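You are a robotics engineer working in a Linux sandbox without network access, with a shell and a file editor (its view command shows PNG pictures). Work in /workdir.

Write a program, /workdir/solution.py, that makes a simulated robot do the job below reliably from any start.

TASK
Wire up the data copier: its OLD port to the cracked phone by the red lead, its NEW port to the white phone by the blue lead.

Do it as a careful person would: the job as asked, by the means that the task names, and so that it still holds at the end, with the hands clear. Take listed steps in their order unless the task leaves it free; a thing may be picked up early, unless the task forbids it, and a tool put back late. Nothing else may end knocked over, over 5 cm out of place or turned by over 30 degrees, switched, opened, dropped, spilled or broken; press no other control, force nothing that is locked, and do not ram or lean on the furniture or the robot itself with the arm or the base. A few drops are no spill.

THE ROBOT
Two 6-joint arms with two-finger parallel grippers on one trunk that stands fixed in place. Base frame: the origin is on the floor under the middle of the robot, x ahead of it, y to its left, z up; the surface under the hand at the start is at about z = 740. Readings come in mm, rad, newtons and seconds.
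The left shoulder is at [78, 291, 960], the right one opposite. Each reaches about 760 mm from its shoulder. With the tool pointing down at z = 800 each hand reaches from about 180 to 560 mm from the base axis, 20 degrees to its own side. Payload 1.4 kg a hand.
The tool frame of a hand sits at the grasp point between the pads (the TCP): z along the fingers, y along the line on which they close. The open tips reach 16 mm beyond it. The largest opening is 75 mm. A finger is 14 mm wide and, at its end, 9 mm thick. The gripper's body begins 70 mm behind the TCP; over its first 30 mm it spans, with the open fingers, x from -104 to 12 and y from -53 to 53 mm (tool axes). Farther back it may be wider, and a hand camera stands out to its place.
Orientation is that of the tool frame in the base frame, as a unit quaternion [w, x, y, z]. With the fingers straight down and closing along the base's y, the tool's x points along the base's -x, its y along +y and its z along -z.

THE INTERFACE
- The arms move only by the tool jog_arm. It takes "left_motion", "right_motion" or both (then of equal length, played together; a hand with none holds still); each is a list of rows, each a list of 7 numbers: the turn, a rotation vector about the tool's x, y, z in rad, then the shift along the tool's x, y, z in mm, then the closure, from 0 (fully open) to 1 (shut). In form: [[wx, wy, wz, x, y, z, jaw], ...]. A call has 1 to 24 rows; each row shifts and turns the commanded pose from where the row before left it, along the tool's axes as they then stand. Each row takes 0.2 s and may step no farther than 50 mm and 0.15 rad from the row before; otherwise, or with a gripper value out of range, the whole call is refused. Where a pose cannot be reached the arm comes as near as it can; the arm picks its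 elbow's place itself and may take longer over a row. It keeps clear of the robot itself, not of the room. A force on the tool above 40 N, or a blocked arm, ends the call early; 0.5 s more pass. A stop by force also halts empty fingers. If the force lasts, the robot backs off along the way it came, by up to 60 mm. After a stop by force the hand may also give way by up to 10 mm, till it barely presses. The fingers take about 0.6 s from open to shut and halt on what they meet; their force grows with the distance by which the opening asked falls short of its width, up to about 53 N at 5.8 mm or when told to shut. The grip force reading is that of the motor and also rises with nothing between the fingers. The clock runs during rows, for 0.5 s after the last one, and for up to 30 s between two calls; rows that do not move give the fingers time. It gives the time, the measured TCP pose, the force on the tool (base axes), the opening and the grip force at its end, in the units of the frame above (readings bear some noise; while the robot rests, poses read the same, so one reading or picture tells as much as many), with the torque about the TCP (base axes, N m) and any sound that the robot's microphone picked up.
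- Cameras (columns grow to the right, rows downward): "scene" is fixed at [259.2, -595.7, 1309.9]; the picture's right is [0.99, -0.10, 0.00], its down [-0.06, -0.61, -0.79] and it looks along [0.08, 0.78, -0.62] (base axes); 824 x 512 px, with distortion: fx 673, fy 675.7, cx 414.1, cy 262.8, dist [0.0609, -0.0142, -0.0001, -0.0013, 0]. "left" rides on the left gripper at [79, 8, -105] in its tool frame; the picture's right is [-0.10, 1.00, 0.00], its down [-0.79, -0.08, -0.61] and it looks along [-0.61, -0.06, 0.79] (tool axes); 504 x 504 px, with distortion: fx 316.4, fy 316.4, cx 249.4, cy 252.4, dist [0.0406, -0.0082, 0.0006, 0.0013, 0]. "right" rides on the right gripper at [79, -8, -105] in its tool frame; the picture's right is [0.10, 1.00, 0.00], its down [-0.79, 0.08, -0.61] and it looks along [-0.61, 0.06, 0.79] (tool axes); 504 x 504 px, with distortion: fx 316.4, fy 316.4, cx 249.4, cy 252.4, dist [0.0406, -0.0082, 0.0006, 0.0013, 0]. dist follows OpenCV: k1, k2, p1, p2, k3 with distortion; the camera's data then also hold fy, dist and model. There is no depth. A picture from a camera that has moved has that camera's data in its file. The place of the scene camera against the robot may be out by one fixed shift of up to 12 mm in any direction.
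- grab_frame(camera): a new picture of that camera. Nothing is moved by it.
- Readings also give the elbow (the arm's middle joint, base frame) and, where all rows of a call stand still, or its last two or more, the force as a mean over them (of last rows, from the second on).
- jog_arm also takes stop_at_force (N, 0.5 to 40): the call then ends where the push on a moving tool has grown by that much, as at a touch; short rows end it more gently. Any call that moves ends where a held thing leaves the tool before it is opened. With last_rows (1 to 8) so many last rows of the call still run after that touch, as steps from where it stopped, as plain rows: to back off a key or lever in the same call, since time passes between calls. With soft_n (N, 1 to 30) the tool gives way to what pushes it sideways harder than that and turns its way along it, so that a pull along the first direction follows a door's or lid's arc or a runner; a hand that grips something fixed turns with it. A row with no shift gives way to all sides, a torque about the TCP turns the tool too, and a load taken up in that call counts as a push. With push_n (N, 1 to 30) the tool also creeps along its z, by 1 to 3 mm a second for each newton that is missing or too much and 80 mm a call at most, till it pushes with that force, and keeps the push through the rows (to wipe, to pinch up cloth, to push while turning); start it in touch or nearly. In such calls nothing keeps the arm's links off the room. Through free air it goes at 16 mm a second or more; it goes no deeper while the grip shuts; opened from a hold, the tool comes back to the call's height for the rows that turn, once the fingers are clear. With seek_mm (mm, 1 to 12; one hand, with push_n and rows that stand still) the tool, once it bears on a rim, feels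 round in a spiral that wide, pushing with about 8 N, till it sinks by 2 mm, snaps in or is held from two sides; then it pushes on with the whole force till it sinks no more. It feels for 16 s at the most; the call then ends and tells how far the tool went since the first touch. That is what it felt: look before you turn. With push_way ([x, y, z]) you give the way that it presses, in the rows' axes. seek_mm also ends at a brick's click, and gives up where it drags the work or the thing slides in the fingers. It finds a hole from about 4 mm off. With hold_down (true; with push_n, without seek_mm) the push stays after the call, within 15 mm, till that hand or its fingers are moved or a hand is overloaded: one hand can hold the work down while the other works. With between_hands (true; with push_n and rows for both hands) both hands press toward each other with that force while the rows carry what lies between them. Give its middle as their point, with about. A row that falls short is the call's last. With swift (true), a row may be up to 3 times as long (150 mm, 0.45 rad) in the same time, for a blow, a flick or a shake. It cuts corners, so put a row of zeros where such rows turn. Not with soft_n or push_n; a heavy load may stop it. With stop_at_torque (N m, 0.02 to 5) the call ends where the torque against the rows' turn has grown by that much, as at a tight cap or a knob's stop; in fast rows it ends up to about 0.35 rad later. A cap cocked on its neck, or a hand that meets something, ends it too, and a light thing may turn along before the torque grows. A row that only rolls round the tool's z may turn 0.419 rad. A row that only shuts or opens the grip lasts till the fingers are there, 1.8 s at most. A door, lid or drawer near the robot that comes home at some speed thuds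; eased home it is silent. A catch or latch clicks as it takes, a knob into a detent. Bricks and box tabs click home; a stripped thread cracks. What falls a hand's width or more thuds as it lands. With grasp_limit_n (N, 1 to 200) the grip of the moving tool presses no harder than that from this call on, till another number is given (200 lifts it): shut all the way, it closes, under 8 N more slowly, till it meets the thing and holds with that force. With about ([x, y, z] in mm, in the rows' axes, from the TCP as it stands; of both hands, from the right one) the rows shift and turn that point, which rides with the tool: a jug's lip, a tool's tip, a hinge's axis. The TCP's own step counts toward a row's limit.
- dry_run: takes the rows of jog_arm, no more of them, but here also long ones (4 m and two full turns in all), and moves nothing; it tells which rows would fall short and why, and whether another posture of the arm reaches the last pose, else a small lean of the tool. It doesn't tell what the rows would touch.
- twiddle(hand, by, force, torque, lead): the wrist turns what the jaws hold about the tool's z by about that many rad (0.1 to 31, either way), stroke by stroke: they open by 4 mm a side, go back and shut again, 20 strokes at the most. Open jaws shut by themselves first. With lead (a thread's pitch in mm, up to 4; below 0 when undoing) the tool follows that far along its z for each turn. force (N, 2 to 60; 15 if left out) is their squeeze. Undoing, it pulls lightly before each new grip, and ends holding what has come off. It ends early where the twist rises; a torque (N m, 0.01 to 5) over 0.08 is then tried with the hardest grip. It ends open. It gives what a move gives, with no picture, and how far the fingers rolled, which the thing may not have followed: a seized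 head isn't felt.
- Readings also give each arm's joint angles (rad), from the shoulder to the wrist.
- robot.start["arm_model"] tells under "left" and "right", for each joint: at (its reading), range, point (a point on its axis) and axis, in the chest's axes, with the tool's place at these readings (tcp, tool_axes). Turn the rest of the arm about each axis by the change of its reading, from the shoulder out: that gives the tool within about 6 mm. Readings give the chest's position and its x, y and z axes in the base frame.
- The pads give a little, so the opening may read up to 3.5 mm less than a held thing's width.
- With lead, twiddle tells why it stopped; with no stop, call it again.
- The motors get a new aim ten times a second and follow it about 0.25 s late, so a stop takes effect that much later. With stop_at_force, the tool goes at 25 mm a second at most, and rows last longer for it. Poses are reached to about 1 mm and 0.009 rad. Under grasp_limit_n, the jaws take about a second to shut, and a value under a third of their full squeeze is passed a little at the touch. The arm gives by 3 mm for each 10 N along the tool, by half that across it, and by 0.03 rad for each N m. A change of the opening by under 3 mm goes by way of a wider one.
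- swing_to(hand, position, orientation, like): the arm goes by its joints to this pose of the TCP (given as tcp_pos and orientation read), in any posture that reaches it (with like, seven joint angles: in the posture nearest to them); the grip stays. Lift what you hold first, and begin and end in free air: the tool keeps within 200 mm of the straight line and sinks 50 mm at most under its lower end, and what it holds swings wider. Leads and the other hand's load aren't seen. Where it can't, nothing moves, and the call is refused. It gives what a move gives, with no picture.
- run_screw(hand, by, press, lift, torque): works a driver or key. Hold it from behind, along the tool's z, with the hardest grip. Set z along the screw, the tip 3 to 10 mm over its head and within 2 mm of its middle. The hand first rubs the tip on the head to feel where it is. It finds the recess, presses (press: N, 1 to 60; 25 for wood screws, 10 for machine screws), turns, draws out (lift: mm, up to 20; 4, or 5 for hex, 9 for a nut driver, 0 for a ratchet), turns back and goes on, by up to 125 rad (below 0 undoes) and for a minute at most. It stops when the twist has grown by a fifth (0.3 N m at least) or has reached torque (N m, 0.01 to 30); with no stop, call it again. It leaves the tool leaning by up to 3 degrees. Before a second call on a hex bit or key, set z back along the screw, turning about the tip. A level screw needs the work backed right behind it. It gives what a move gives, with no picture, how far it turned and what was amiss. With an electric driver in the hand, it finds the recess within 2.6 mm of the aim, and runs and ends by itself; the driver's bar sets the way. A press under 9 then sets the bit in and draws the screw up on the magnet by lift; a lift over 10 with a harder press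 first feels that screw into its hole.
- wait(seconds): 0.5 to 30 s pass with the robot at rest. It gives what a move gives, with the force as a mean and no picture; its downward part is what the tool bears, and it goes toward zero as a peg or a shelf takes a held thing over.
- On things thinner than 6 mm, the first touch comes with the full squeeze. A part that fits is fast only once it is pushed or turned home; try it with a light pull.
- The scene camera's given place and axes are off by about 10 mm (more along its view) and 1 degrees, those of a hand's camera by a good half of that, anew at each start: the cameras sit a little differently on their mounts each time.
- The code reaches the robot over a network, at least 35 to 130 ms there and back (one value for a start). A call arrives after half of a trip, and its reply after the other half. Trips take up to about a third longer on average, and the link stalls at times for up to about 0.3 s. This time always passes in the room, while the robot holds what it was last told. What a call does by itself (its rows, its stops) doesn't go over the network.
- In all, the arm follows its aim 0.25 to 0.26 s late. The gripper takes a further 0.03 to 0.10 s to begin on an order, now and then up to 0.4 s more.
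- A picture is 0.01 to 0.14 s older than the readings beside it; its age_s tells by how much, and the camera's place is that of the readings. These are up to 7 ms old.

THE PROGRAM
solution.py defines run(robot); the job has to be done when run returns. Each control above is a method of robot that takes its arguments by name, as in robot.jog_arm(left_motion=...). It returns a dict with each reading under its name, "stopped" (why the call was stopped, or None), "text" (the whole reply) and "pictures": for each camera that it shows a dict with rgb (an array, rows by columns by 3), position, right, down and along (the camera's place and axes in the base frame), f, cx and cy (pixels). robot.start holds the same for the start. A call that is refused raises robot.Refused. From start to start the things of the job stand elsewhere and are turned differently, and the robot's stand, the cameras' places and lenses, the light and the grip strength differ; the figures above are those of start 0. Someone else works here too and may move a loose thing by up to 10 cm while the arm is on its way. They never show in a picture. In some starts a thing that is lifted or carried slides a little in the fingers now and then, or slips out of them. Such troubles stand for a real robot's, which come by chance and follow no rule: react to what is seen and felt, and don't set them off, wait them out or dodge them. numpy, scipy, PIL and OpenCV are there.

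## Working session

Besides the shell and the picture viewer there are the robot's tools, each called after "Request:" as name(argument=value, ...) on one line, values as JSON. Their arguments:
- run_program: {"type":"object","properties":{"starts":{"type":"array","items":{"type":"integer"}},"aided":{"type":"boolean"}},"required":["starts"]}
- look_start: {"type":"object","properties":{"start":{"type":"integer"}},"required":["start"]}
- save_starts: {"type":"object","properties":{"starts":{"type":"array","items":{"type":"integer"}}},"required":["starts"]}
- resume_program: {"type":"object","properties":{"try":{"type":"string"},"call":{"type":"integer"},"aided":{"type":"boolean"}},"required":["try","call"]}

Start 0 reads:
t: 0.0
left_tcp_pos: [298.5, 151.4, 980.7]
left_orientation: [0.003, 0.002, 1.0, -0.006]
left_contact_force: [0.6, -0.2, -0.1]
left_ft_torque: [0.01, -0.03, 0.01]
left_width: 75.0
left_gripper_force: 0.1
left_joint angles: [0.485, 0.169, 0.0, 1.637, 1.323, 1.564, 0.48]
left_elbow: [117.7, 270.6, 1220.1]
right_tcp_pos: [312.0, -112.6, 980.3]
right_orientation: [-0.004, -0.002, 1.0, -0.007]
right_contact_force: [-0.1, -0.1, 0.6]
right_ft_torque: [-0.01, 0.0, -0.01]
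right_width: 75.1
right_gripper_force: 0.2
right_joint angles: [0.564, 0.314, 0.0, 1.461, 1.379, 1.578, 0.562]
right_elbow: [146.4, -245.6, 1210.5]
chest position: [1.1, -0.3, 959.4]
chest axes: [[1.0, -0.0002, 0.0], [0.0002, 1.0, 0.0], [0.0, 0.0, 1.0]]
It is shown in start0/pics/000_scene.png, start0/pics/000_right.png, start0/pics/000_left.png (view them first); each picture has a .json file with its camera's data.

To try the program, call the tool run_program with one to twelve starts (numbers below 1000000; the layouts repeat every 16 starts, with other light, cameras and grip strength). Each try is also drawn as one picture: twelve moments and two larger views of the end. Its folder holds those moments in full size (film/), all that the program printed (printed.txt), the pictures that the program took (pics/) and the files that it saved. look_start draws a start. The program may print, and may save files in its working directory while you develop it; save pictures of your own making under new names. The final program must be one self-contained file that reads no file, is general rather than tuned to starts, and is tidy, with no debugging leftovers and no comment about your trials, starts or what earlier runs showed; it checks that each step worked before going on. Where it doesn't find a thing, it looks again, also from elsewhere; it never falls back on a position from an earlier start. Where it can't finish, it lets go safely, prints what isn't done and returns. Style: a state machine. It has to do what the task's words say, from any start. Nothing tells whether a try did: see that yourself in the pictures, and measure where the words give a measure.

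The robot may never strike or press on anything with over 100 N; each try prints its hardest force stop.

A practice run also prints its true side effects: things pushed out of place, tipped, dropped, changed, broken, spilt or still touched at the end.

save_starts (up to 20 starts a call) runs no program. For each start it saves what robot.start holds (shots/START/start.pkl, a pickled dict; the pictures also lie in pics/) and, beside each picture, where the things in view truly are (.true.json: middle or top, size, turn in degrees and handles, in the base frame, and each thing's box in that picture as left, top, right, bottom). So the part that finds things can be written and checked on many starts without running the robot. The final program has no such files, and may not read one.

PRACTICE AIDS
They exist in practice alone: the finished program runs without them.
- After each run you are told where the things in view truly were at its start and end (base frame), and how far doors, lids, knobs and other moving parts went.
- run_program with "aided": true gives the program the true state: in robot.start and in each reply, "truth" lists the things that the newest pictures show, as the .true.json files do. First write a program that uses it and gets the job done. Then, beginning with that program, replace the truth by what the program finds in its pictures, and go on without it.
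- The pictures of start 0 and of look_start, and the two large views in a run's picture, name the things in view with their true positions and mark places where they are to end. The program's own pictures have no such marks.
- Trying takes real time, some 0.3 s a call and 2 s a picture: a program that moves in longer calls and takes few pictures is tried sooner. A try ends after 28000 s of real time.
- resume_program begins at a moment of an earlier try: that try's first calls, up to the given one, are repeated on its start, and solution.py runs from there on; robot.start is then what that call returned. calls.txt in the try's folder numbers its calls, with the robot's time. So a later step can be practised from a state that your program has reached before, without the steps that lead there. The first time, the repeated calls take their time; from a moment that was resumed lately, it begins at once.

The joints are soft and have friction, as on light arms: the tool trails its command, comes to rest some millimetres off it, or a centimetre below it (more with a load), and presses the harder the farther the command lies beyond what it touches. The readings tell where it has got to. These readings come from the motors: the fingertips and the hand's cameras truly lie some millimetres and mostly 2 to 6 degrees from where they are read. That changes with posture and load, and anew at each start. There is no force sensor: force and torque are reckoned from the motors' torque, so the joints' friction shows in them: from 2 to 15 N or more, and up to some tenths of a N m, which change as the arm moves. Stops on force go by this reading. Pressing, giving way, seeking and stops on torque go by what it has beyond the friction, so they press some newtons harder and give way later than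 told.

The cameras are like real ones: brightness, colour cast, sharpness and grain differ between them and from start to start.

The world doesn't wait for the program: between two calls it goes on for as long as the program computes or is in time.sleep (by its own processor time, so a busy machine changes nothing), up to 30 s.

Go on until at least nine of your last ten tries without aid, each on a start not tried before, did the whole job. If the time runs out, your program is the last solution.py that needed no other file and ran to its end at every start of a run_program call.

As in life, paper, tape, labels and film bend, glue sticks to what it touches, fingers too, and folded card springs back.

```bash
cd /workdir; ls -laR . | head -50; cat start0/pics/*.json; nproc; free -g; python3 -c "import cv2, scipy, numpy; print(cv2.__version__, scipy.__version__, numpy.__version__)"; pip list 2>/dev/null
```

```text
.:
total 16
drwxr-xr-x  4 agent agent 4096 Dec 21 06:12 .
drwxr-xr-x 22 root  root  4096 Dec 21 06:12 ..
drwxr-xr-x  2 agent agent 4096 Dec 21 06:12 pics
drwxr-xr-x  3 agent agent 4096 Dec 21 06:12 start0

./pics:
total 8
drwxr-xr-x 2 agent agent 4096 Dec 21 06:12 .
drwxr-xr-x 4 agent agent 4096 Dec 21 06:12 ..

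./start0:
total 12
drwxr-xr-x 3 agent agent 4096 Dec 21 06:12 .
drwxr-xr-x 4 agent agent 4096 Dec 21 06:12 ..
drwxr-xr-x 2 agent agent 4096 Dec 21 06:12 pics

./start0/pics:
total 1060
drwxr-xr-x 2 agent agent   4096 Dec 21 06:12 .
drwxr-xr-x 3 agent agent   4096 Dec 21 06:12 ..
-rw-r--r-- 1 agent agent    276 Jan  1  1970 000_left.json
-rw-r--r-- 1 agent agent 287275 Jan  1  1970 000_left.png
-rw-r--r-- 1 agent agent    275 Jan  1  1970 000_right.json
-rw-r--r-- 1 agent agent 300891 Jan  1  1970 000_right.png
-rw-r--r-- 1 agent agent    276 Jan  1  1970 000_scene.json
-rw-r--r-- 1 agent agent 468697 Jan  1  1970 000_scene.png
{"position": [219.0, 159.0, 1085.3], "right": [0.1013, 0.9948, -0.0116], "down": [0.7825, -0.0724, 0.6185], "along": [0.6145, -0.0717, -0.7857], "f": 316.4, "cx": 249.4, "cy": 252.4, "fy": 316.4, "dist": [0.0406, -0.0082, 0.0006, 0.0013, 0], "model": "radial", "age_s": 0.039}{"position": [235.1, -119.1, 1084.9], "right": [-0.0997, 0.995, -0.0102], "down": [0.7923, 0.0856, 0.6041], "along": [0.6019, 0.0521, -0.7968], "f": 316.4, "cx": 249.4, "cy": 252.4, "fy": 316.4, "dist": [0.0406, -0.0082, 0.0006, 0.0013, 0], "model": "radial", "age_s": 0.029}{"position": [259.2, -595.7, 1309.9], "right": [0.995, -0.1002, 0.0], "down": [-0.0618, -0.6136, -0.7872], "along": [0.0789, 0.7832, -0.6167], "f": 673.0, "cx": 414.1, "cy": 262.8, "fy": 675.7, "dist": [0.0609, -0.0142, -0.0001, -0.0013, 0], "model": "radial", "age_s": 0.089}2
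               total        used        free      shared  buff/cache   available
Mem:               3           0           3           0           0           3
Swap:              0           0           0
4.12.0 1.16.1 2.3.5
```

View /workdir/start0/pics/000_scene.png

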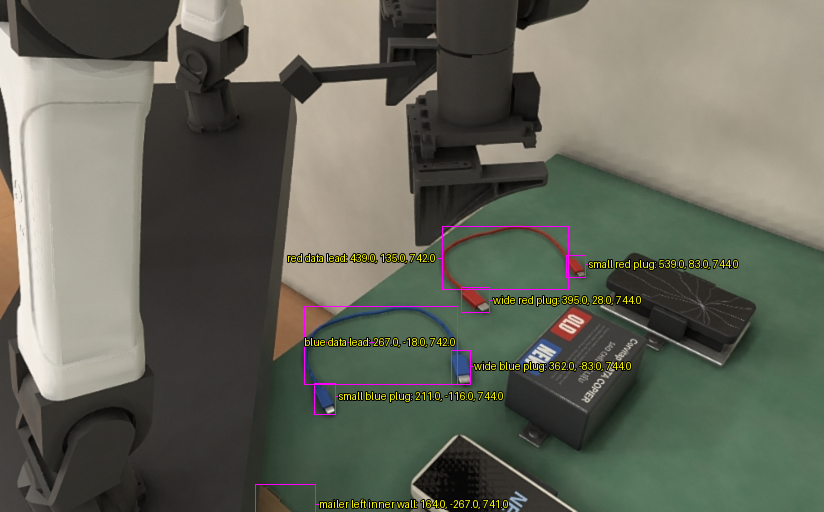

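View /workdir/start0/pics/000_right.png

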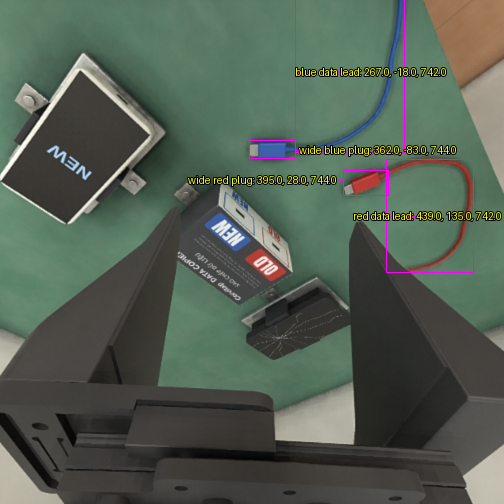

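View /workdir/start0/pics/000_left.png

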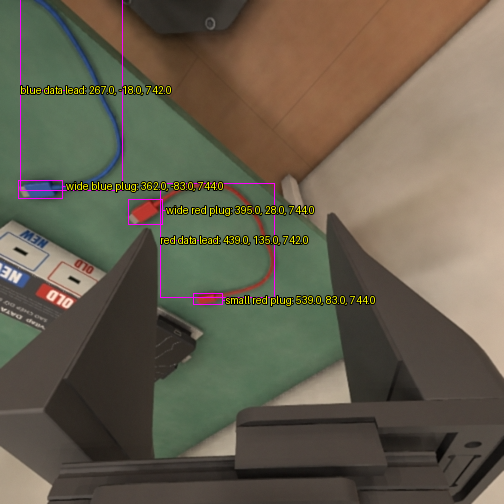

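Request:
save_starts(starts=[0,1,2,3,4,5,6,7,8,9,10,11,12,13,14,15])

```text
shots/0: start.pkl, pics/000_scene.true.json, pics/000_right.true.json, pics/000_left.true.json
shots/1: start.pkl, pics/000_scene.true.json, pics/000_right.true.json, pics/000_left.true.json
shots/2: start.pkl, pics/000_scene.true.json, pics/000_right.true.json, pics/000_left.true.json
shots/3: start.pkl, pics/000_scene.true.json, pics/000_right.true.json, pics/000_left.true.json
shots/4: start.pkl, pics/000_scene.true.json, pics/000_right.true.json, pics/000_left.true.json
shots/5: start.pkl, pics/000_scene.true.json, pics/000_right.true.json, pics/000_left.true.json
shots/6: start.pkl, pics/000_scene.true.json, pics/000_right.true.json, pics/000_left.true.json
shots/7: start.pkl, pics/000_scene.true.json, pics/000_right.true.json, pics/000_left.true.json
shots/8: start.pkl, pics/000_scene.true.json, pics/000_right.true.json, pics/000_left.true.json
shots/9: start.pkl, pics/000_scene.true.json, pics/000_right.true.json, pics/000_left.true.json
shots/10: start.pkl, pics/000_scene.true.json, pics/000_right.true.json, pics/000_left.true.json
shots/11: start.pkl, pics/000_scene.true.json, pics/000_right.true.json, pics/000_left.true.json
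shots/12: start.pkl, pics/000_scene.true.json, pics/000_right.true.json, pics/000_left.true.json
shots/13: start.pkl, pics/000_scene.true.json, pics/000_right.true.json, pics/000_left.true.json
shots/14: start.pkl, pics/000_scene.true.json, pics/000_right.true.json, pics/000_left.true.json
shots/15: start.pkl, pics/000_scene.true.json, pics/000_right.true.json, pics/000_left.true.json
```

```bash
cd /workdir; ls shots/0 shots/0/pics; cat shots/0/pics/*.true.json; python3 -c "
import pickle
d=pickle.load(open('shots/0/start.pkl','rb'))
for k,v in d.items():
    if k=='pictures':
        for c,p in v.items(): print(c,{a:(b if a!='rgb' else b.shape) for a,b in p.items()})
    else: print(k,repr(v))
"
```

```text
shots/0:
pics
start.pkl

shots/0/pics:
000_left.json
000_left.png
000_left.true.json
000_right.json
000_right.png
000_right.true.json
000_scene.json
000_scene.png
000_scene.true.json
{"time_s": 0.0, "things": [{"name": "red data lead", "centre": [439.0, 135.0, 742.0], "corners": [[370.0, 125.0, 742.0], [384.0, 47.0, 744.0], [535.0, 102.0, 744.0], [500.0, 174.0, 742.0]], "top_z": 744.0, "box": [160, 183, 274, 297]}, {"name": "wide red plug", "centre": [395.0, 28.0, 744.0], "size": [17.0, 9.0, 48.0], "yaw": -151.0, "tilt": 90, "foot_top_z": [740.0, 749.0], "box": [128, 199, 162, 224]}, {"name": "small red plug", "centre": [539.0, 83.0, 744.0], "size": [13.0, 8.0, 42.0], "yaw": -169.0, "tilt": 90, "foot_top_z": [740.0, 748.0], "box": [193, 293, 222, 304]}, {"name": "blue data lead", "centre": [267.0, -18.0, 742.0], "corners": [[198.0, -15.0, 742.0], [204.0, -98.0, 744.0], [361.0, -61.0, 744.0], [326.0, 15.0, 742.0]], "top_z": 744.0, "box": [20, -5, 122, 190]}, {"name": "wide blue plug", "centre": [362.0, -83.0, 744.0], "size": [17.0, 9.0, 48.0], "yaw": -176.0, "tilt":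 90, "foot_top_z": [740.0, 749.0], "box": [18, 180, 62, 198]}, {"name": "small blue plug", "centre": [211.0, -116.0, 744.0], "size": [13.0, 8.0, 42.0], "yaw": -158.0, "tilt": 90, "foot_top_z": [740.0, 748.0]}, {"name": "mailer left inner wall", "centre": [164.0, -267.0, 741.0], "handles": [[181.0, -250.0, 741.0]], "moves": "turns", "axis": [0.71, -0.71, 0.0], "pivot": [141.0, -290.0, 741.0], "now": 0.0, "shut_open": [90.0, 0.0]}]}{"time_s": 0.0, "things": [{"name": "red data lead", "centre": [439.0, 135.0, 742.0], "corners": [[370.0, 125.0, 742.0], [384.0, 47.0, 744.0], [535.0, 102.0, 744.0], [500.0, 174.0, 742.0]], "top_z": 744.0, "box": [386, 159, 473, 272]}, {"name": "wide red plug", "centre": [395.0, 28.0, 744.0], "size": [17.0, 9.0, 48.0], "yaw": -151.0, "tilt": 90, "foot_top_z": [740.0, 749.0], "box": [343, 170, 388, 195]}, {"name": "small red plug", "centre": [539.0, 83.0, 744.0], "size": [13.0, 8.0, 42.0], "yaw": -169.0, "tilt": 90, "foot_top_z": [740.0, 748.0]}, {"name": "blue data lead", "centre": [267.0, -18.0, 742.0], "corners": [[198.0, -15.0, 742.0], [204.0, -98.0, 744.0], [361.0, -61.0, 744.0], [326.0, 15.0, 742.0]], "top_z": 744.0, "box": [295, -5, 404, 152]}, {"name": "wide blue plug", "centre": [362.0, -83.0, 744.0], "size": [17.0, 9.0, 48.0], "yaw": -176.0, "tilt": 90, "foot_top_z": [740.0, 749.0], "box": [249, 140, 295, 158]}, {"name": "small blue plug", "centre": [211.0, -116.0, 744.0], "size": [13.0, 8.0, 42.0], "yaw": -158.0, "tilt": 90, "foot_top_z": [740.0, 748.0]}, {"name": "mailer left inner wall", "centre": [164.0, -267.0, 741.0], "handles": [[181.0, -250.0, 741.0]], "moves": "turns", "axis": [0.71, -0.71, 0.0], "pivot": [141.0, -290.0, 741.0], "now": 0.0, "shut_open": [90.0, 0.0]}]}{"time_s": 0.0, "things": [{"name": "red data lead", "centre":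 [439.0, 135.0, 742.0], "corners": [[370.0, 125.0, 742.0], [384.0, 47.0, 744.0], [535.0, 102.0, 744.0], [500.0, 174.0, 742.0]], "top_z": 744.0, "box": [442, 226, 568, 289]}, {"name": "wide red plug", "centre": [395.0, 28.0, 744.0], "size": [17.0, 9.0, 48.0], "yaw": -151.0, "tilt": 90, "foot_top_z": [740.0, 749.0], "box": [461, 287, 489, 312]}, {"name": "small red plug", "centre": [539.0, 83.0, 744.0], "size": [13.0, 8.0, 42.0], "yaw": -169.0, "tilt": 90, "foot_top_z": [740.0, 748.0], "box": [566, 255, 585, 277]}, {"name": "blue data lead", "centre": [267.0, -18.0, 742.0], "corners": [[198.0, -15.0, 742.0], [204.0, -98.0, 744.0], [361.0, -61.0, 744.0], [326.0, 15.0, 742.0]], "top_z": 744.0, "box": [304, 306, 457, 384]}, {"name": "wide blue plug", "centre": [362.0, -83.0, 744.0], "size": [17.0, 9.0, 48.0], "yaw": -176.0, "tilt": 90, "foot_top_z": [740.0, 749.0], "box": [451, 350, 470, 384]}, {"name": "small blue plug", "centre": [211.0, -116.0, 744.0], "size": [13.0, 8.0, 42.0], "yaw": -158.0, "tilt": 90, "foot_top_z": [740.0, 748.0], "box": [314, 383, 335, 414]}, {"name": "mailer left inner wall", "centre": [164.0, -267.0, 741.0], "handles": [[181.0, -250.0, 741.0]], "moves": "turns", "axis": [0.71, -0.71, 0.0], "pivot": [141.0, -290.0, 741.0], "now": 0.0, "shut_open": [90.0, 0.0], "box": [255, 484, 315, 528]}]}stopped None
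text 't: 0.0\nleft_tcp_pos: [298.5, 151.4, 980.7]\nleft_orientation: [0.003, 0.002, 1.0, -0.006]\nleft_contact_force: [0.6, -0.2, -0.1]\nleft_ft_torque: [0.01, -0.03, 0.01]\nleft_width: 75.0\nleft_gripper_force: 0.1\nleft_joint angles: [0.485, 0.169, 0.0, 1.637, 1.323, 1.564, 0.48]\nleft_elbow: [117.7, 270.6, 1220.1]\nright_tcp_pos: [312.0, -112.6, 980.3]\nright_orientation: [-0.004, -0.002, 1.0, -0.007]\nright_contact_force: [-0.1, -0.1, 0.6]\nright_ft_torque: [-0.01, 0.0, -0.01]\nright_width: 75.1\nright_gripper_force: 0.2\nright_joint angles: [0.564, 0.314, 0.0, 1.461, 1.379, 1.578, 0.562]\nright_elbow: [146.4, -245.6, 1210.5]\nchest position: [1.1, -0.3, 959.4]\nchest axes: [[1.0, -0.0002, 0.0], [0.0002, 1.0, 0.0], [0.0, 0.0, 1.0]]'
t 0.0
left_tcp_pos [298.5, 151.4, 980.7]
left_orientation [0.003, 0.002, 1.0, -0.006]
left_contact_force [0.6, -0.2, -0.1]
left_ft_torque [0.01, -0.03, 0.01]
left_width 75.0
left_gripper_force 0.1
left_joint angles [0.485, 0.169, 0.0, 1.637, 1.323, 1.564, 0.48]
left_elbow [117.7, 270.6, 1220.1]
right_tcp_pos [312.0, -112.6, 980.3]
right_orientation [-0.004, -0.002, 1.0, -0.007]
right_contact_force [-0.1, -0.1, 0.6]
right_ft_torque [-0.01, 0.0, -0.01]
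right_width 75.1
right_gripper_force 0.2
right_joint angles [0.564, 0.314, 0.0, 1.461, 1.379, 1.578, 0.562]
right_elbow [146.4, -245.6, 1210.5]
chest position [1.1, -0.3, 959.4]
chest axes [[1.0, -0.0002, 0.0], [0.0002, 1.0, 0.0], [0.0, 0.0, 1.0]]
scene {'position': array([ 259.2, -595.7, 1309.9]), 'right': array([ 0.995 , -0.1002,  0.    ]), 'down': array([-0.0618, -0.6136, -0.7872]), 'along': array([ 0.0789,  0.7832, -0.6167]), 'f': 673.0, 'cx': 414.1, 'cy': 262.8, 'fy': 675.7, 'dist': array([ 0.0609, -0.0142, -0.0001, -0.0013,  0.    ]), 'model': 'radial', 'age_s': 0.089, 'rgb': (512, 824, 3)}
right {'position': array([ 235.1, -119.1, 1084.9]), 'right': array([-0.0997,  0.995 , -0.0102]), 'down': array([0.7923, 0.0856, 0.6041]), 'along': array([ 0.6019,  0.0521, -0.7968]), 'f': 316.4, 'cx': 249.4, 'cy': 252.4, 'fy': 316.4, 'dist': array([ 0.0406, -0.0082,  0.0006,  0.0013,  0.    ]), 'model': 'radial', 'age_s': 0.029, 'rgb': (504, 504, 3)}
left {'position': array([ 219. ,  159. , 1085.3]), 'right': array([ 0.1013,  0.9948, -0.0116]), 'down': array([ 0.7825, -0.0724,  0.6185]), 'along': array([ 0.6145, -0.0717, -0.7857]), 'f': 316.4, 'cx': 249.4, 'cy': 252.4, 'fy': 316.4, 'dist': array([ 0.0406, -0.0082,  0.0006,  0.0013,  0.    ]), 'model': 'radial', 'age_s': 0.039, 'rgb': (504, 504, 3)}
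```

```bash
cd /workdir; mkdir -p tmp; cat > mont.py <<'E'
import pickle,cv2,numpy as np
for cam in ['scene','right','left']:
    ims=[]
    for s in range(16):
        d=pickle.load(open(f'shots/{s}/start.pkl','rb'))
        im=d['pictures'][cam]['rgb'][:,:,::-1].copy()
        cv2.putText(im,str(s),(10,30),0,1,(0,255,255),2)
        ims.append(im)
    if cam=='scene':
        for k in range(4):
            cv2.imwrite(f'tmp/m_{cam}{k}.png',np.vstack([np.hstack(ims[4*k:4*k+2]),np.hstack(ims[4*k+2:4*k+4])]))
    else:
        for k in range(2):
            cv2.imwrite(f'tmp/m_{cam}{k}.png',np.vstack([np.hstack(ims[8*k:8*k+4]),np.hstack(ims[8*k+4:8*k+8])]))
E
python3 mont.py
```

```text
(no output)
```

View /workdir/tmp/m_scene0.png

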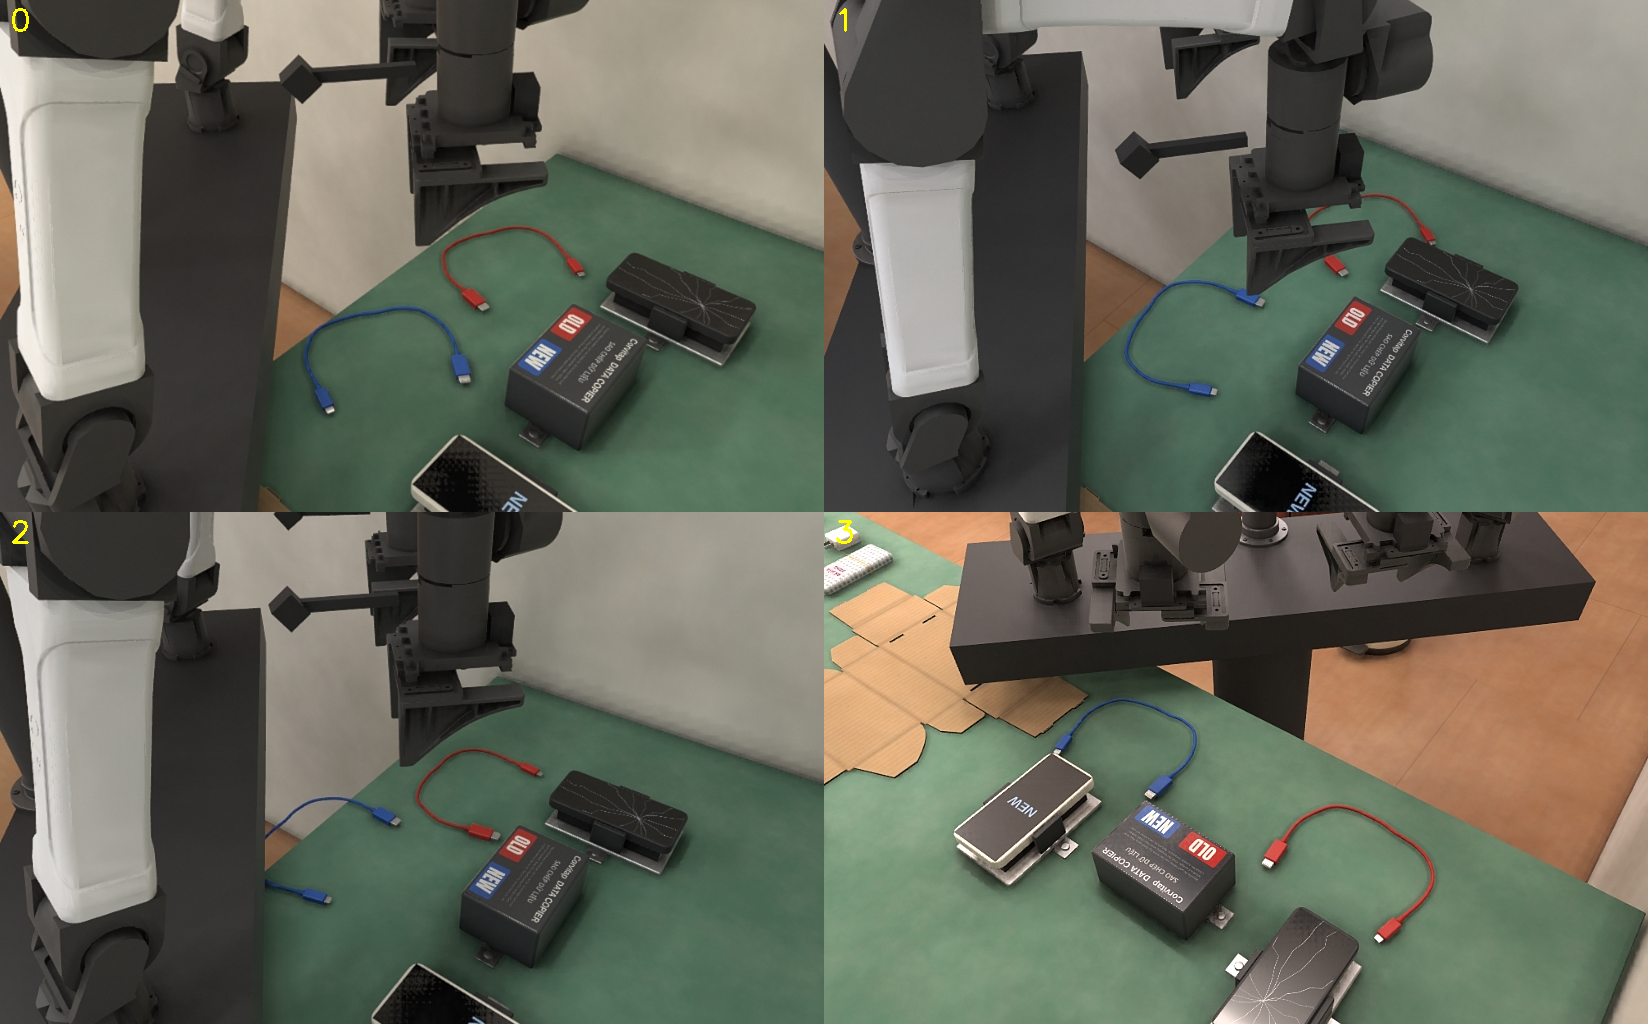

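View /workdir/tmp/m_right0.png

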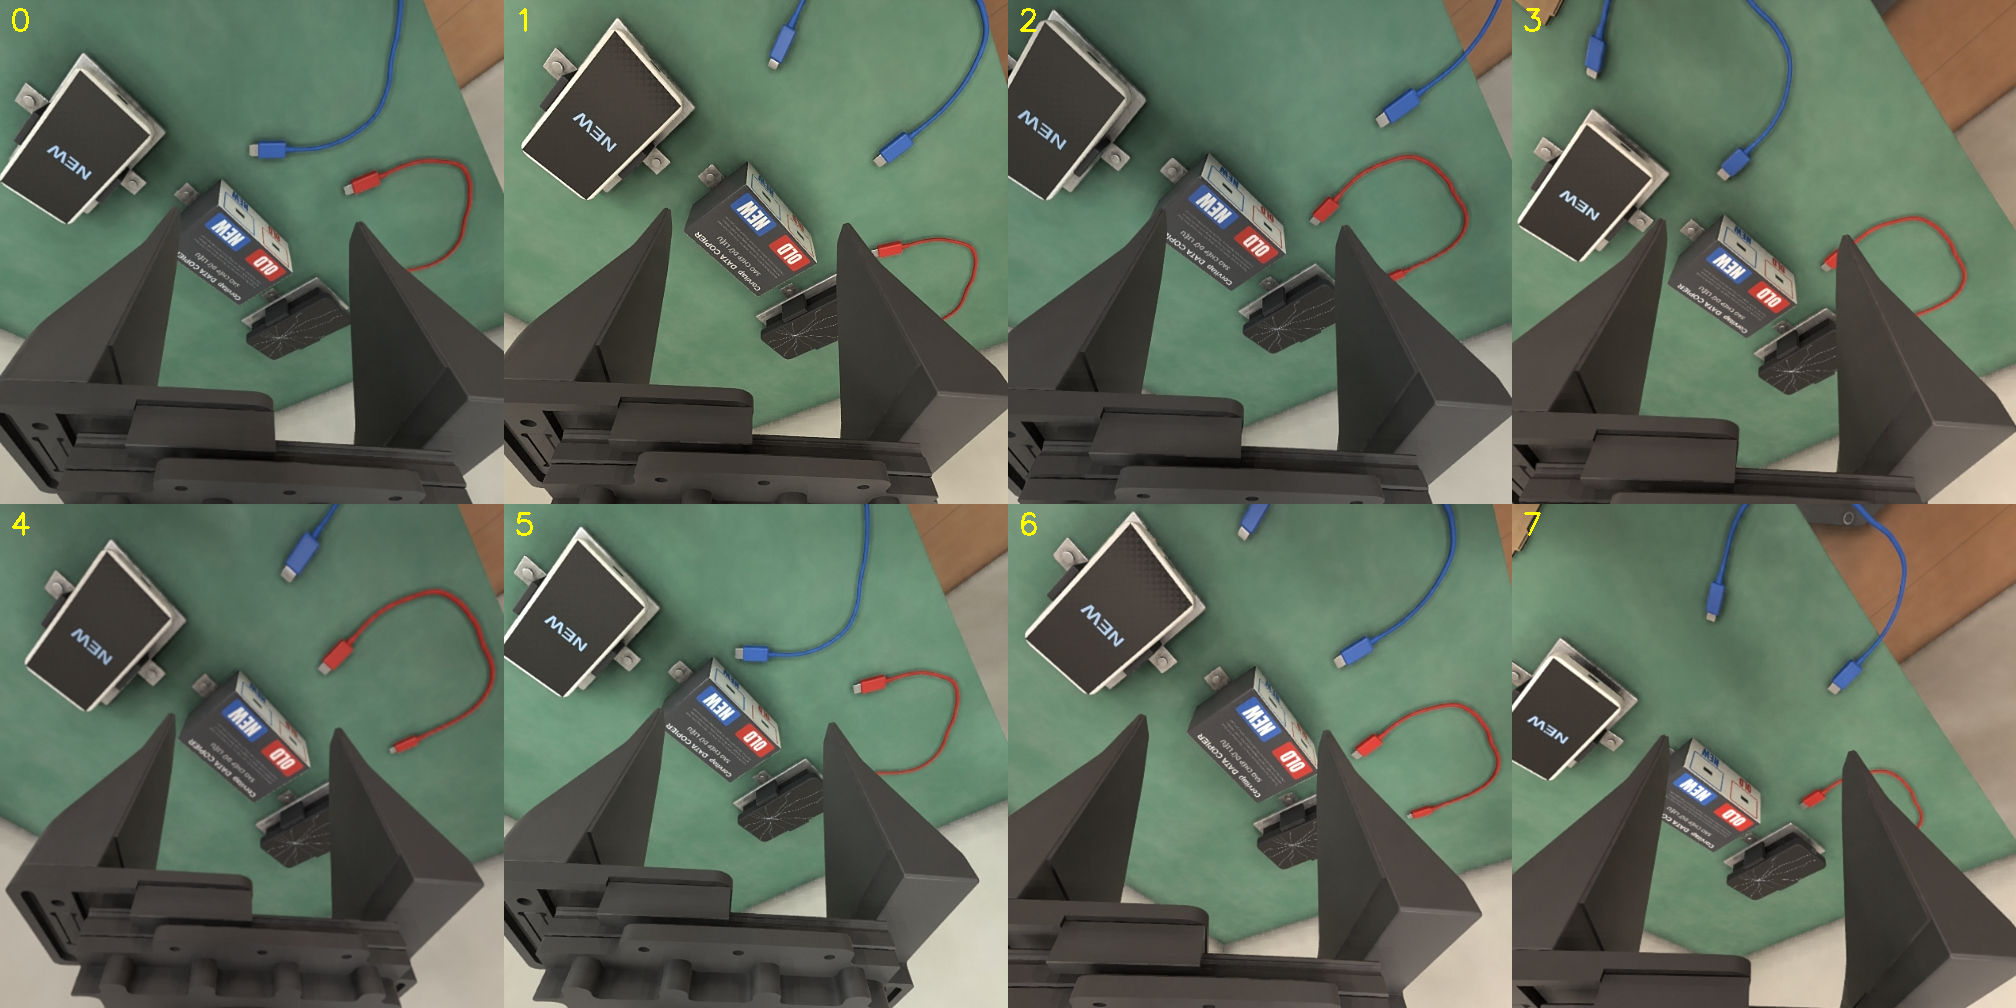

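View /workdir/tmp/m_left0.png

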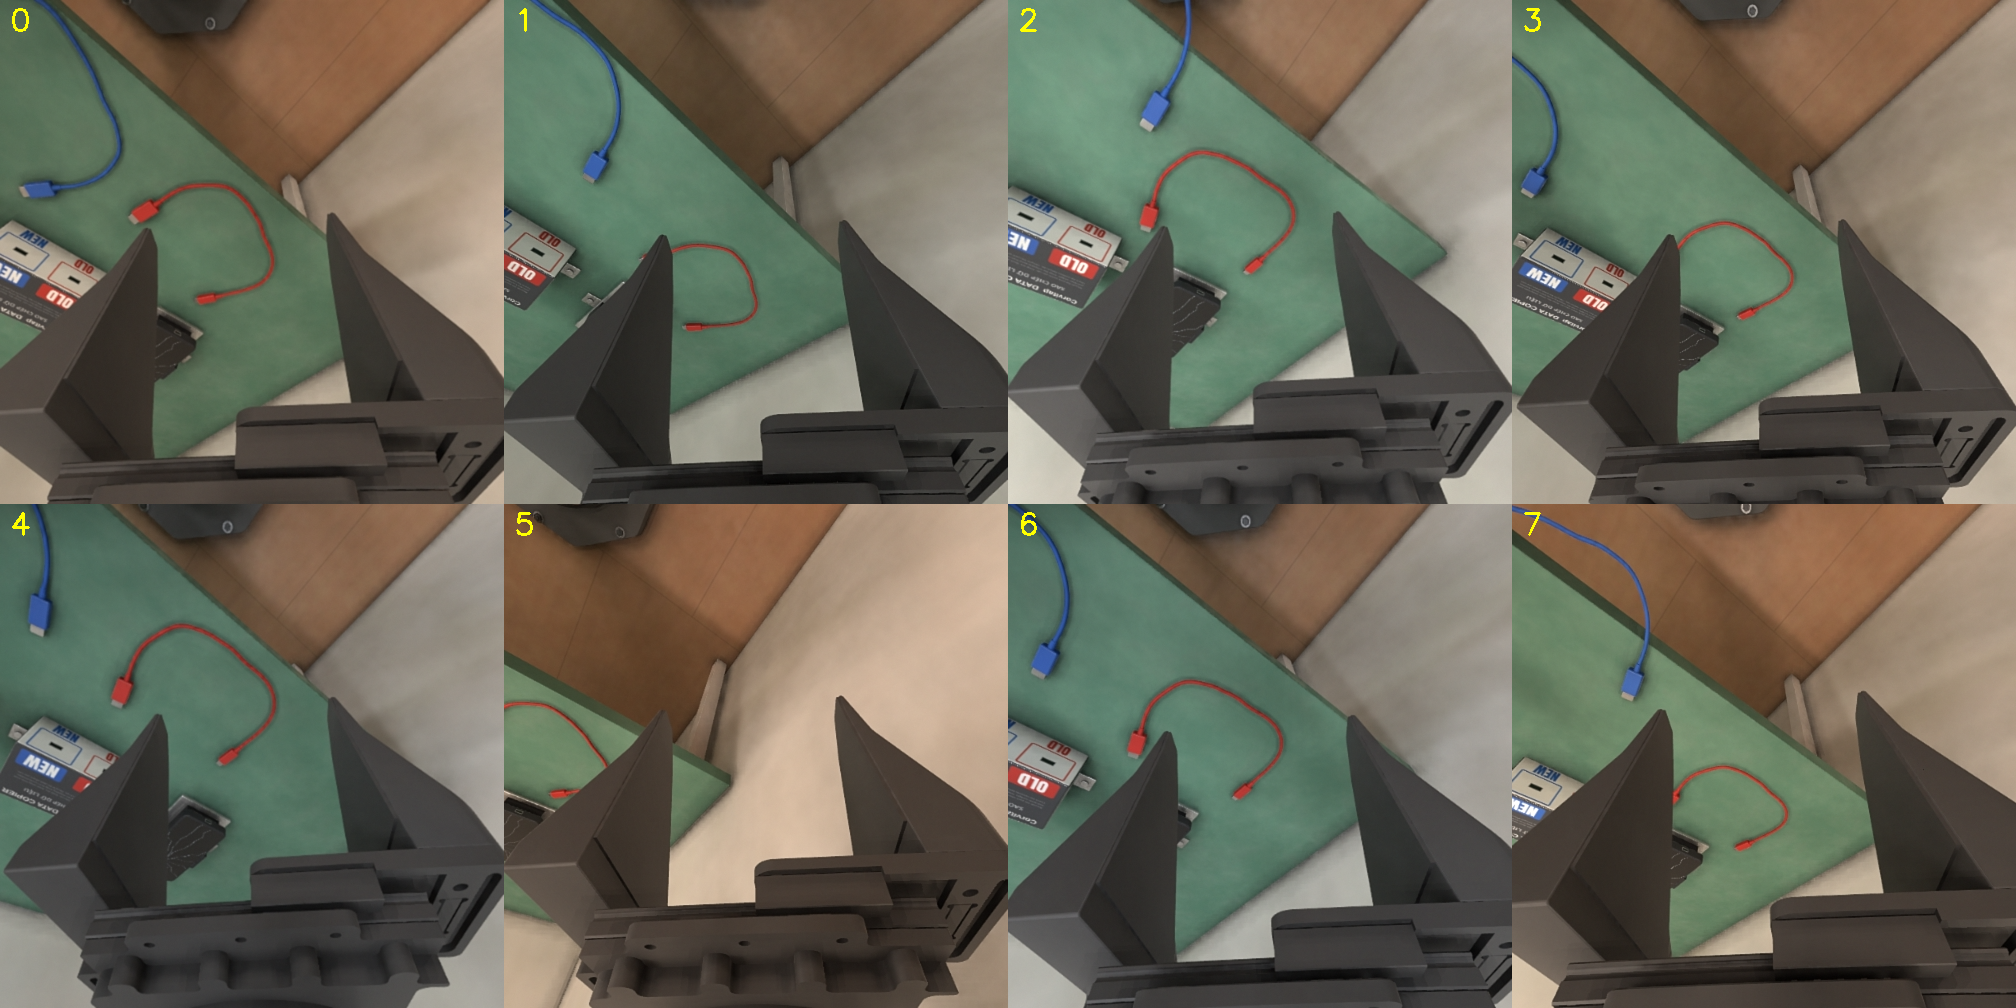

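View /workdir/tmp/m_right1.png

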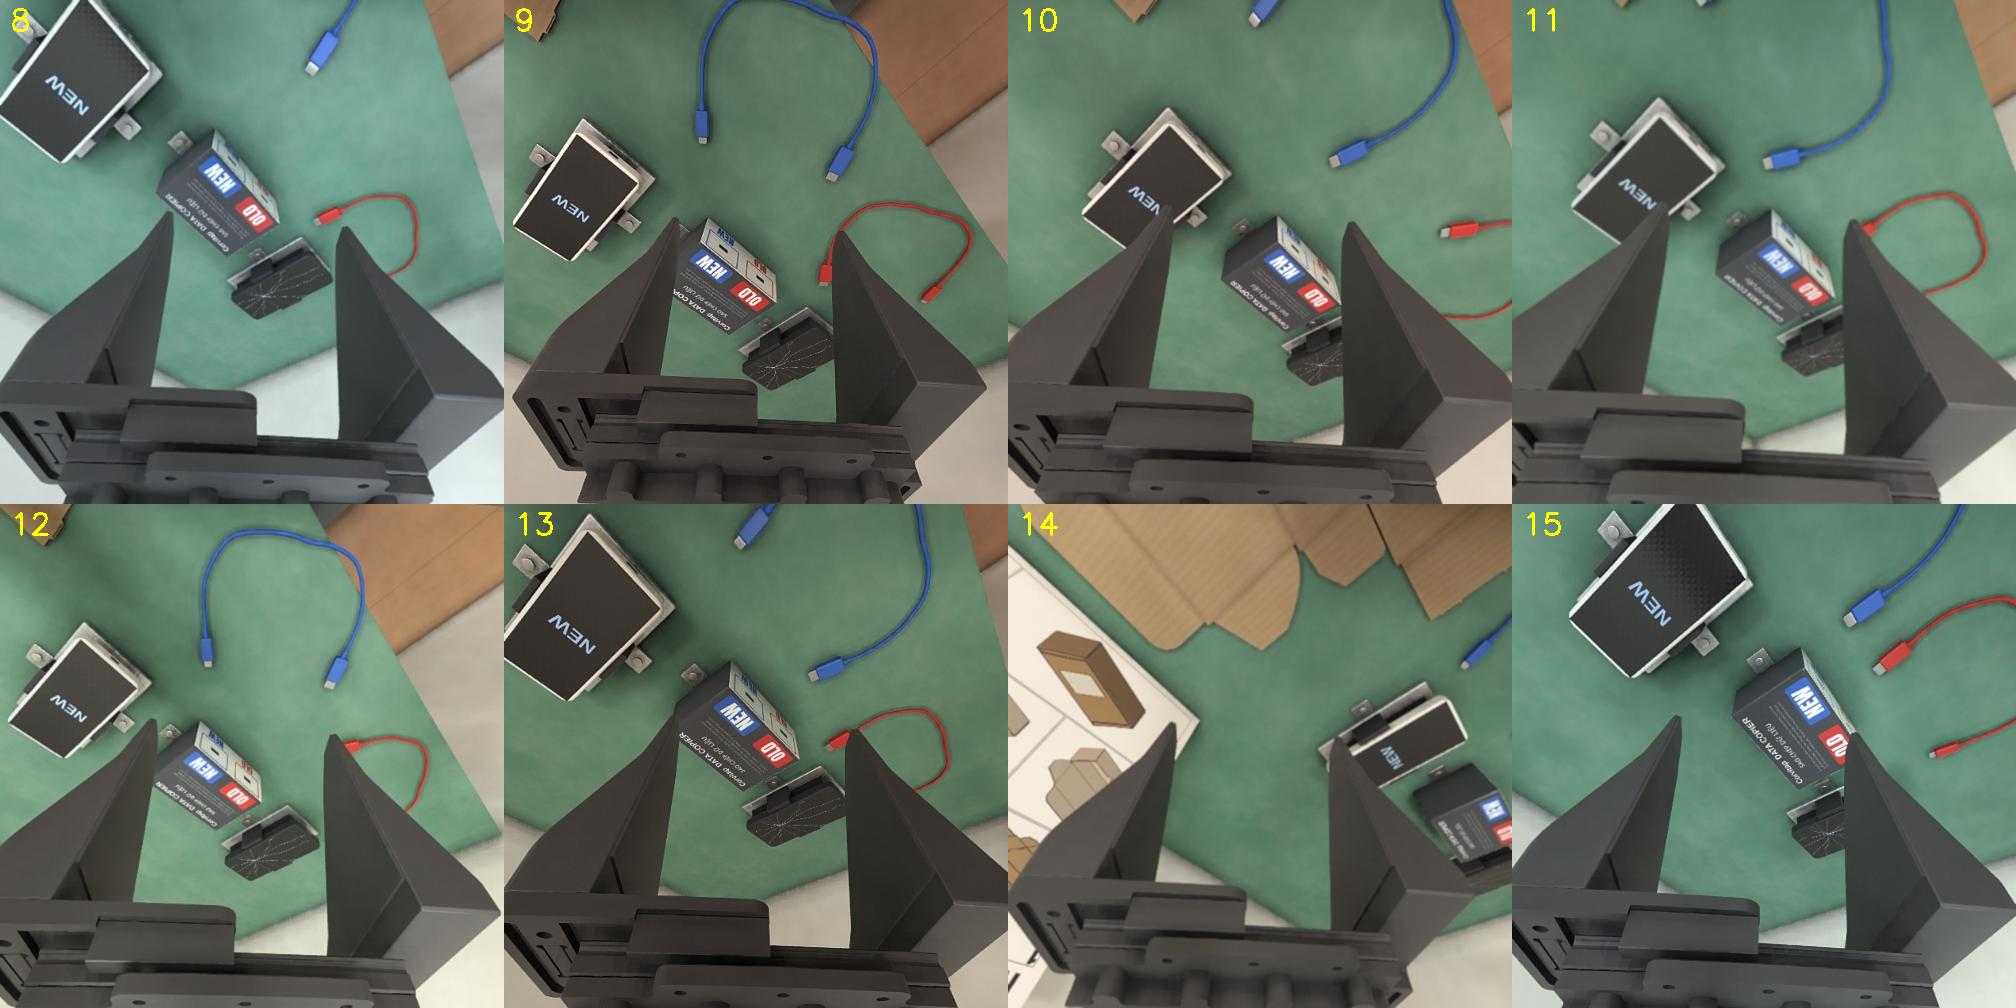

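```bash
cd /workdir; python3 -c "
import pickle,json,glob,numpy as np
for s in range(16):
    d=pickle.load(open(f'shots/{s}/start.pkl','rb'))
    th={}
    for f in glob.glob(f'shots/{s}/pics/*.true.json'):
        for t in json.load(open(f))['things']: th[t['name']]=t
    print(s,'L',d['left_tcp_pos'],'R',d['right_tcp_pos'],'chest',d['chest position'],'scene',d['pictures']['scene']['position'],[round(d['pictures'][c]['f']) for c in ('scene','left','right')], d['pictures']['right']['rgb'].shape)
    print('   ',[(n.replace(' plug',''),t['centre'],t.get('yaw'),t.get('size')) for n,t in th.items() if 'plug' in n])
    print('   ',[n for n in th if 'plug' not in n and 'lead' not in n])
print(d.keys())
"
```

```text
0 L [298.5, 151.4, 980.7] R [312.0, -112.6, 980.3] chest [1.1, -0.3, 959.4] scene [ 259.2 -595.7 1309.9] [673, 316, 316] (504, 504, 3)
    [('wide red', [395.0, 28.0, 744.0], -151.0, [17.0, 9.0, 48.0]), ('small red', [539.0, 83.0, 744.0], -169.0, [13.0, 8.0, 42.0]), ('wide blue', [362.0, -83.0, 744.0], -176.0, [17.0, 9.0, 48.0]), ('small blue', [211.0, -116.0, 744.0], -158.0, [13.0, 8.0, 42.0])]
    ['mailer left inner wall']
1 L [306.7, 129.9, 981.4] R [341.1, -199.9, 979.9] chest [-0.8, 0.7, 960.9] scene [ 280.7 -617.4 1390.1] [642, 316, 316] (504, 504, 3)
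    [('wide red', [500.0, -12.0, 744.0], -157.0, [17.0, 9.0, 48.0]), ('small red', [649.0, 27.0, 744.0], -175.0, [13.0, 8.0, 42.0]), ('wide blue', [369.0, -54.0, 744.0], -129.0, [17.0, 9.0, 48.0]), ('small blue', [289.0, -187.0, 744.0], -111.0, [13.0, 8.0, 42.0])]
    ['mailer left inner wall']
2 L [318.7, 107.7, 979.3] R [311.4, -120.0, 980.8] chest [-0.2, 1.0, 961.0] scene [ 231.7 -612.9 1322.6] [635, 316, 316] (504, 504, 3)
    [('wide red', [427.0, -35.0, 744.0], -123.0, [17.0, 9.0, 48.0]), ('small red', [529.0, 82.0, 744.0], -141.0, [13.0, 8.0, 42.0]), ('wide blue', [309.0, 16.0, 745.0], -137.0, [17.0, 9.0, 48.0]), ('small blue', [211.0, -103.0, 744.0], -119.0, [13.0, 8.0, 42.0])]
    []
3 L [264.2, 67.6, 980.2] R [295.8, -154.8, 980.4] chest [-0.2, -0.2, 961.7] scene [ 903.  -170.3 1427.4] [690, 316, 316] (504, 504, 3)
    [('wide red', [459.0, -65.0, 744.0], -130.0, [17.0, 9.0, 48.0]), ('small red', [575.0, 37.0, 744.0], -148.0, [13.0, 8.0, 42.0]), ('wide blue', [336.0, -191.0, 744.0], -136.0, [17.0, 9.0, 48.0]), ('small blue', [240.0, -313.0, 744.0], -118.0, [13.0, 8.0, 42.0])]
    ['mailer left inner wall', 'mailer left wall top', 'mailer left outer wall', 'mailer left back ear', 'mailer left lid wing']
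4 L [263.6, 72.5, 980.3] R [309.0, -140.3, 982.3] chest [1.1, 1.1, 959.3] scene [ 335.6  119.9 1640.8] [690, 316, 316] (504, 504, 3)
    [('wide red', [340.0, -67.0, 744.0], -126.0, [17.0, 9.0, 48.0]), ('small red', [447.0, 45.0, 744.0], -144.0, [13.0, 8.0, 42.0]), ('wide blue', [252.0, -119.0, 744.0], -123.0, [17.0, 9.0, 48.0]), ('small blue', [187.0, -260.0, 744.0], -105.0, [13.0, 8.0, 42.0])]
    ['mailer left inner wall', 'mailer left back ear', 'mailer left lid wing']
5 L [273.4, 443.9, 1019.0] R [299.1, -144.1, 1007.6] chest [-0.2, -0.5, 960.0] scene [ 309.6  125.5 1746.6] [690, 316, 316] (504, 504, 3)
    [('wide red', [385.0, 30.0, 744.0], -160.0, [17.0, 9.0, 48.0]), ('small red', [536.0, 62.0, 744.0], -178.0, [13.0, 8.0, 42.0]), ('wide blue', [357.0, -122.0, 744.0], -178.0, [17.0, 9.0, 48.0]), ('small blue', [204.0, -149.0, 744.0], -160.0, [13.0, 8.0, 42.0])]
    ['mailer left inner wall', 'mailer left back ear']
6 L [274.1, 21.0, 980.2] R [277.4, -283.6, 978.5] chest [1.4, 0.2, 959.4] scene [ 300.5  -44.8 1668.4] [690, 316, 316] (504, 504, 3)
    [('wide red', [407.0, -122.0, 744.0], -122.0, [17.0, 9.0, 48.0]), ('small red', [507.0, -3.0, 744.0], -140.0, [13.0, 8.0, 42.0]), ('wide blue', [296.0, -177.0, 744.0], -136.0, [17.0, 9.0, 48.0]), ('small blue', [200.0, -299.0, 744.0], -118.0, [13.0, 8.0, 42.0])]
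    []
7 L [263.7, 72.0, 980.2] R [292.3, -161.8, 980.3] chest [0.7, -0.3, 959.2] scene [ 360.8 -663.2 1365.2] [643, 316, 316] (504, 504, 3)
    [('wide red', [529.0, -77.0, 744.0], -133.0, [17.0, 9.0, 48.0]), ('small red', [650.0, 20.0, 744.0], -151.0, [13.0, 8.0, 42.0]), ('wide blue', [343.0, -70.0, 744.0], -124.0, [17.0, 9.0, 48.0]), ('small blue', [275.0, -209.0, 744.0], -106.0, [13.0, 8.0, 42.0])]
    ['mailer left inner wall']
8 L [318.3, 97.8, 980.4] R [280.0, -180.8, 1028.1] chest [-1.5, 0.0, 960.5] scene [ 761.7 -178.2 1514.2] [574, 316, 316] (504, 504, 3)
    [('wide red', [434.0, -36.0, 744.0], -143.0, [17.0, 9.0, 48.0]), ('small red', [570.0, 39.0, 744.0], -161.0, [13.0, 8.0, 42.0]), ('wide blue', [238.0, -101.0, 744.0], -115.0, [17.0, 9.0, 48.0]), ('small blue', [194.0, -250.0, 744.0], -97.0, [13.0, 8.0, 42.0])]
    ['mailer left inner wall', 'mailer left back ear']
9 L [306.0, 136.6, 1018.8] R [321.1, -93.2, 980.5] chest [-0.1, 0.4, 960.2] scene [ 364.1 -585.2 1375.3] [621, 316, 316] (504, 504, 3)
    [('wide red', [516.0, -14.0, 744.0], -93.0, [17.0, 9.0, 48.0]), ('small red', [546.0, 138.0, 744.0], -111.0, [13.0, 8.0, 42.0]), ('wide blue', [360.0, -20.0, 744.0], -112.0, [17.0, 9.0, 48.0]), ('small blue', [323.0, -170.0, 744.0], -94.0, [13.0, 8.0, 42.0])]
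    ['mailer left inner wall', 'mailer left wall top', 'mailer left outer wall']
10 L [248.3, 478.7, 979.3] R [310.7, -122.9, 980.1] chest [-0.1, -0.3, 960.7] scene [ 134.  -665.9 1137.3] [657, 316, 316] (504, 504, 3)
    [('wide red', [435.0, 124.0, 744.0], -165.0, [17.0, 9.0, 48.0]), ('small red', [589.0, 143.0, 744.0], 177.0, [13.0, 8.0, 42.0]), ('wide blue', [351.0, -32.0, 744.0], -148.0, [17.0, 9.0, 48.0]), ('small blue', [233.0, -132.0, 744.0], -130.0, [13.0, 8.0, 42.0])]
    ['mailer left inner wall']
11 L [304.8, 133.3, 1013.6] R [311.5, -125.6, 980.2] chest [0.0, 0.3, 960.5] scene [ 778.4  -96.5 1520.3] [690, 316, 316] (504, 504, 3)
    [('wide red', [458.0, 16.0, 744.0], -129.0, [17.0, 9.0, 48.0]), ('small red', [572.0, 121.0, 744.0], -147.0, [13.0, 8.0, 42.0]), ('wide blue', [370.0, -94.0, 744.0], -160.0, [17.0, 9.0, 48.0]), ('small blue', [234.0, -167.0, 744.0], -142.0, [13.0, 8.0, 42.0])]
    ['mailer left inner wall', 'mailer left wall top', 'mailer left outer wall', 'mailer left back ear', 'mailer left lid wing', 'mailer', 'mailer back wall']
12 L [299.7, 153.1, 979.9] R [259.0, -85.6, 1007.4] chest [-0.1, 0.3, 959.3] scene [ 535.5 -474.1 1443.9] [690, 316, 316] (504, 504, 3)
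    [('wide red', [427.0, 70.0, 744.0], -160.0, [17.0, 9.0, 48.0]), ('small red', [578.0, 102.0, 744.0], -178.0, [13.0, 8.0, 42.0]), ('wide blue', [317.0, 26.0, 744.0], -103.0, [17.0, 9.0, 48.0]), ('small blue', [303.0, -128.0, 744.0], -85.0, [13.0, 8.0, 42.0])]
    ['mailer left inner wall', 'mailer left wall top', 'mailer left outer wall']
13 L [307.8, 131.9, 981.3] R [292.0, -163.4, 979.3] chest [-0.2, -0.1, 959.5] scene [ 424.9 -545.2 1423. ] [690, 316, 316] (504, 504, 3)
    [('wide red', [462.0, -18.0, 744.0], -133.0, [17.0, 9.0, 48.0]), ('small red', [582.0, 80.0, 744.0], -151.0, [13.0, 8.0, 42.0]), ('wide blue', [362.0, -61.0, 744.0], -148.0, [17.0, 9.0, 48.0]), ('small blue', [243.0, -160.0, 744.0], -130.0, [13.0, 8.0, 42.0])]
    ['mailer left inner wall']
14 L [295.5, 155.0, 979.5] R [272.6, -445.8, 978.1] chest [-0.2, -0.1, 959.5] scene [  -3.8  661.2 1083.7] [690, 316, 316] (504, 504, 3)
    [('wide red', [399.0, 27.0, 744.0], -125.0, [17.0, 9.0, 48.0]), ('small red', [505.0, 140.0, 744.0], -143.0, [13.0, 8.0, 42.0]), ('wide blue', [373.0, -52.0, 744.0], -133.0, [17.0, 9.0, 48.0]), ('small blue', [284.0, -179.0, 744.0], -115.0, [13.0, 8.0, 42.0])]
    ['mailer left lid wing', 'mailer lid', 'mailer left back ear', 'mailer tuck flap', 'mailer back wall', 'mailer leaflet', 'mailer left outer wall', 'mailer left wall top', 'mailer left inner wall']
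15 L [265.9, 61.7, 1004.1] R [337.3, -207.4, 980.6] chest [-0.5, 0.4, 960.4] scene [ 177.3 -663.9 1277.3] [638, 316, 316] (504, 504, 3)
    [('wide red', [359.0, -73.0, 744.0], -125.0, [17.0, 9.0, 48.0]), ('small red', [464.0, 40.0, 744.0], -143.0, [13.0, 8.0, 42.0]), ('wide blue', [317.0, -118.0, 744.0], -133.0, [17.0, 9.0, 48.0]), ('small blue', [227.0, -244.0, 744.0], -115.0, [13.0, 8.0, 42.0])]
    ['mailer left inner wall']
dict_keys(['stopped', 'text', 't', 'left_tcp_pos', 'left_orientation', 'left_contact_force', 'left_ft_torque', 'left_width', 'left_gripper_force', 'left_joint angles', 'left_elbow', 'right_tcp_pos', 'right_orientation', 'right_contact_force', 'right_ft_torque', 'right_width', 'right_gripper_force', 'right_joint angles', 'right_elbow', 'chest position', 'chest axes', 'pictures'])
```

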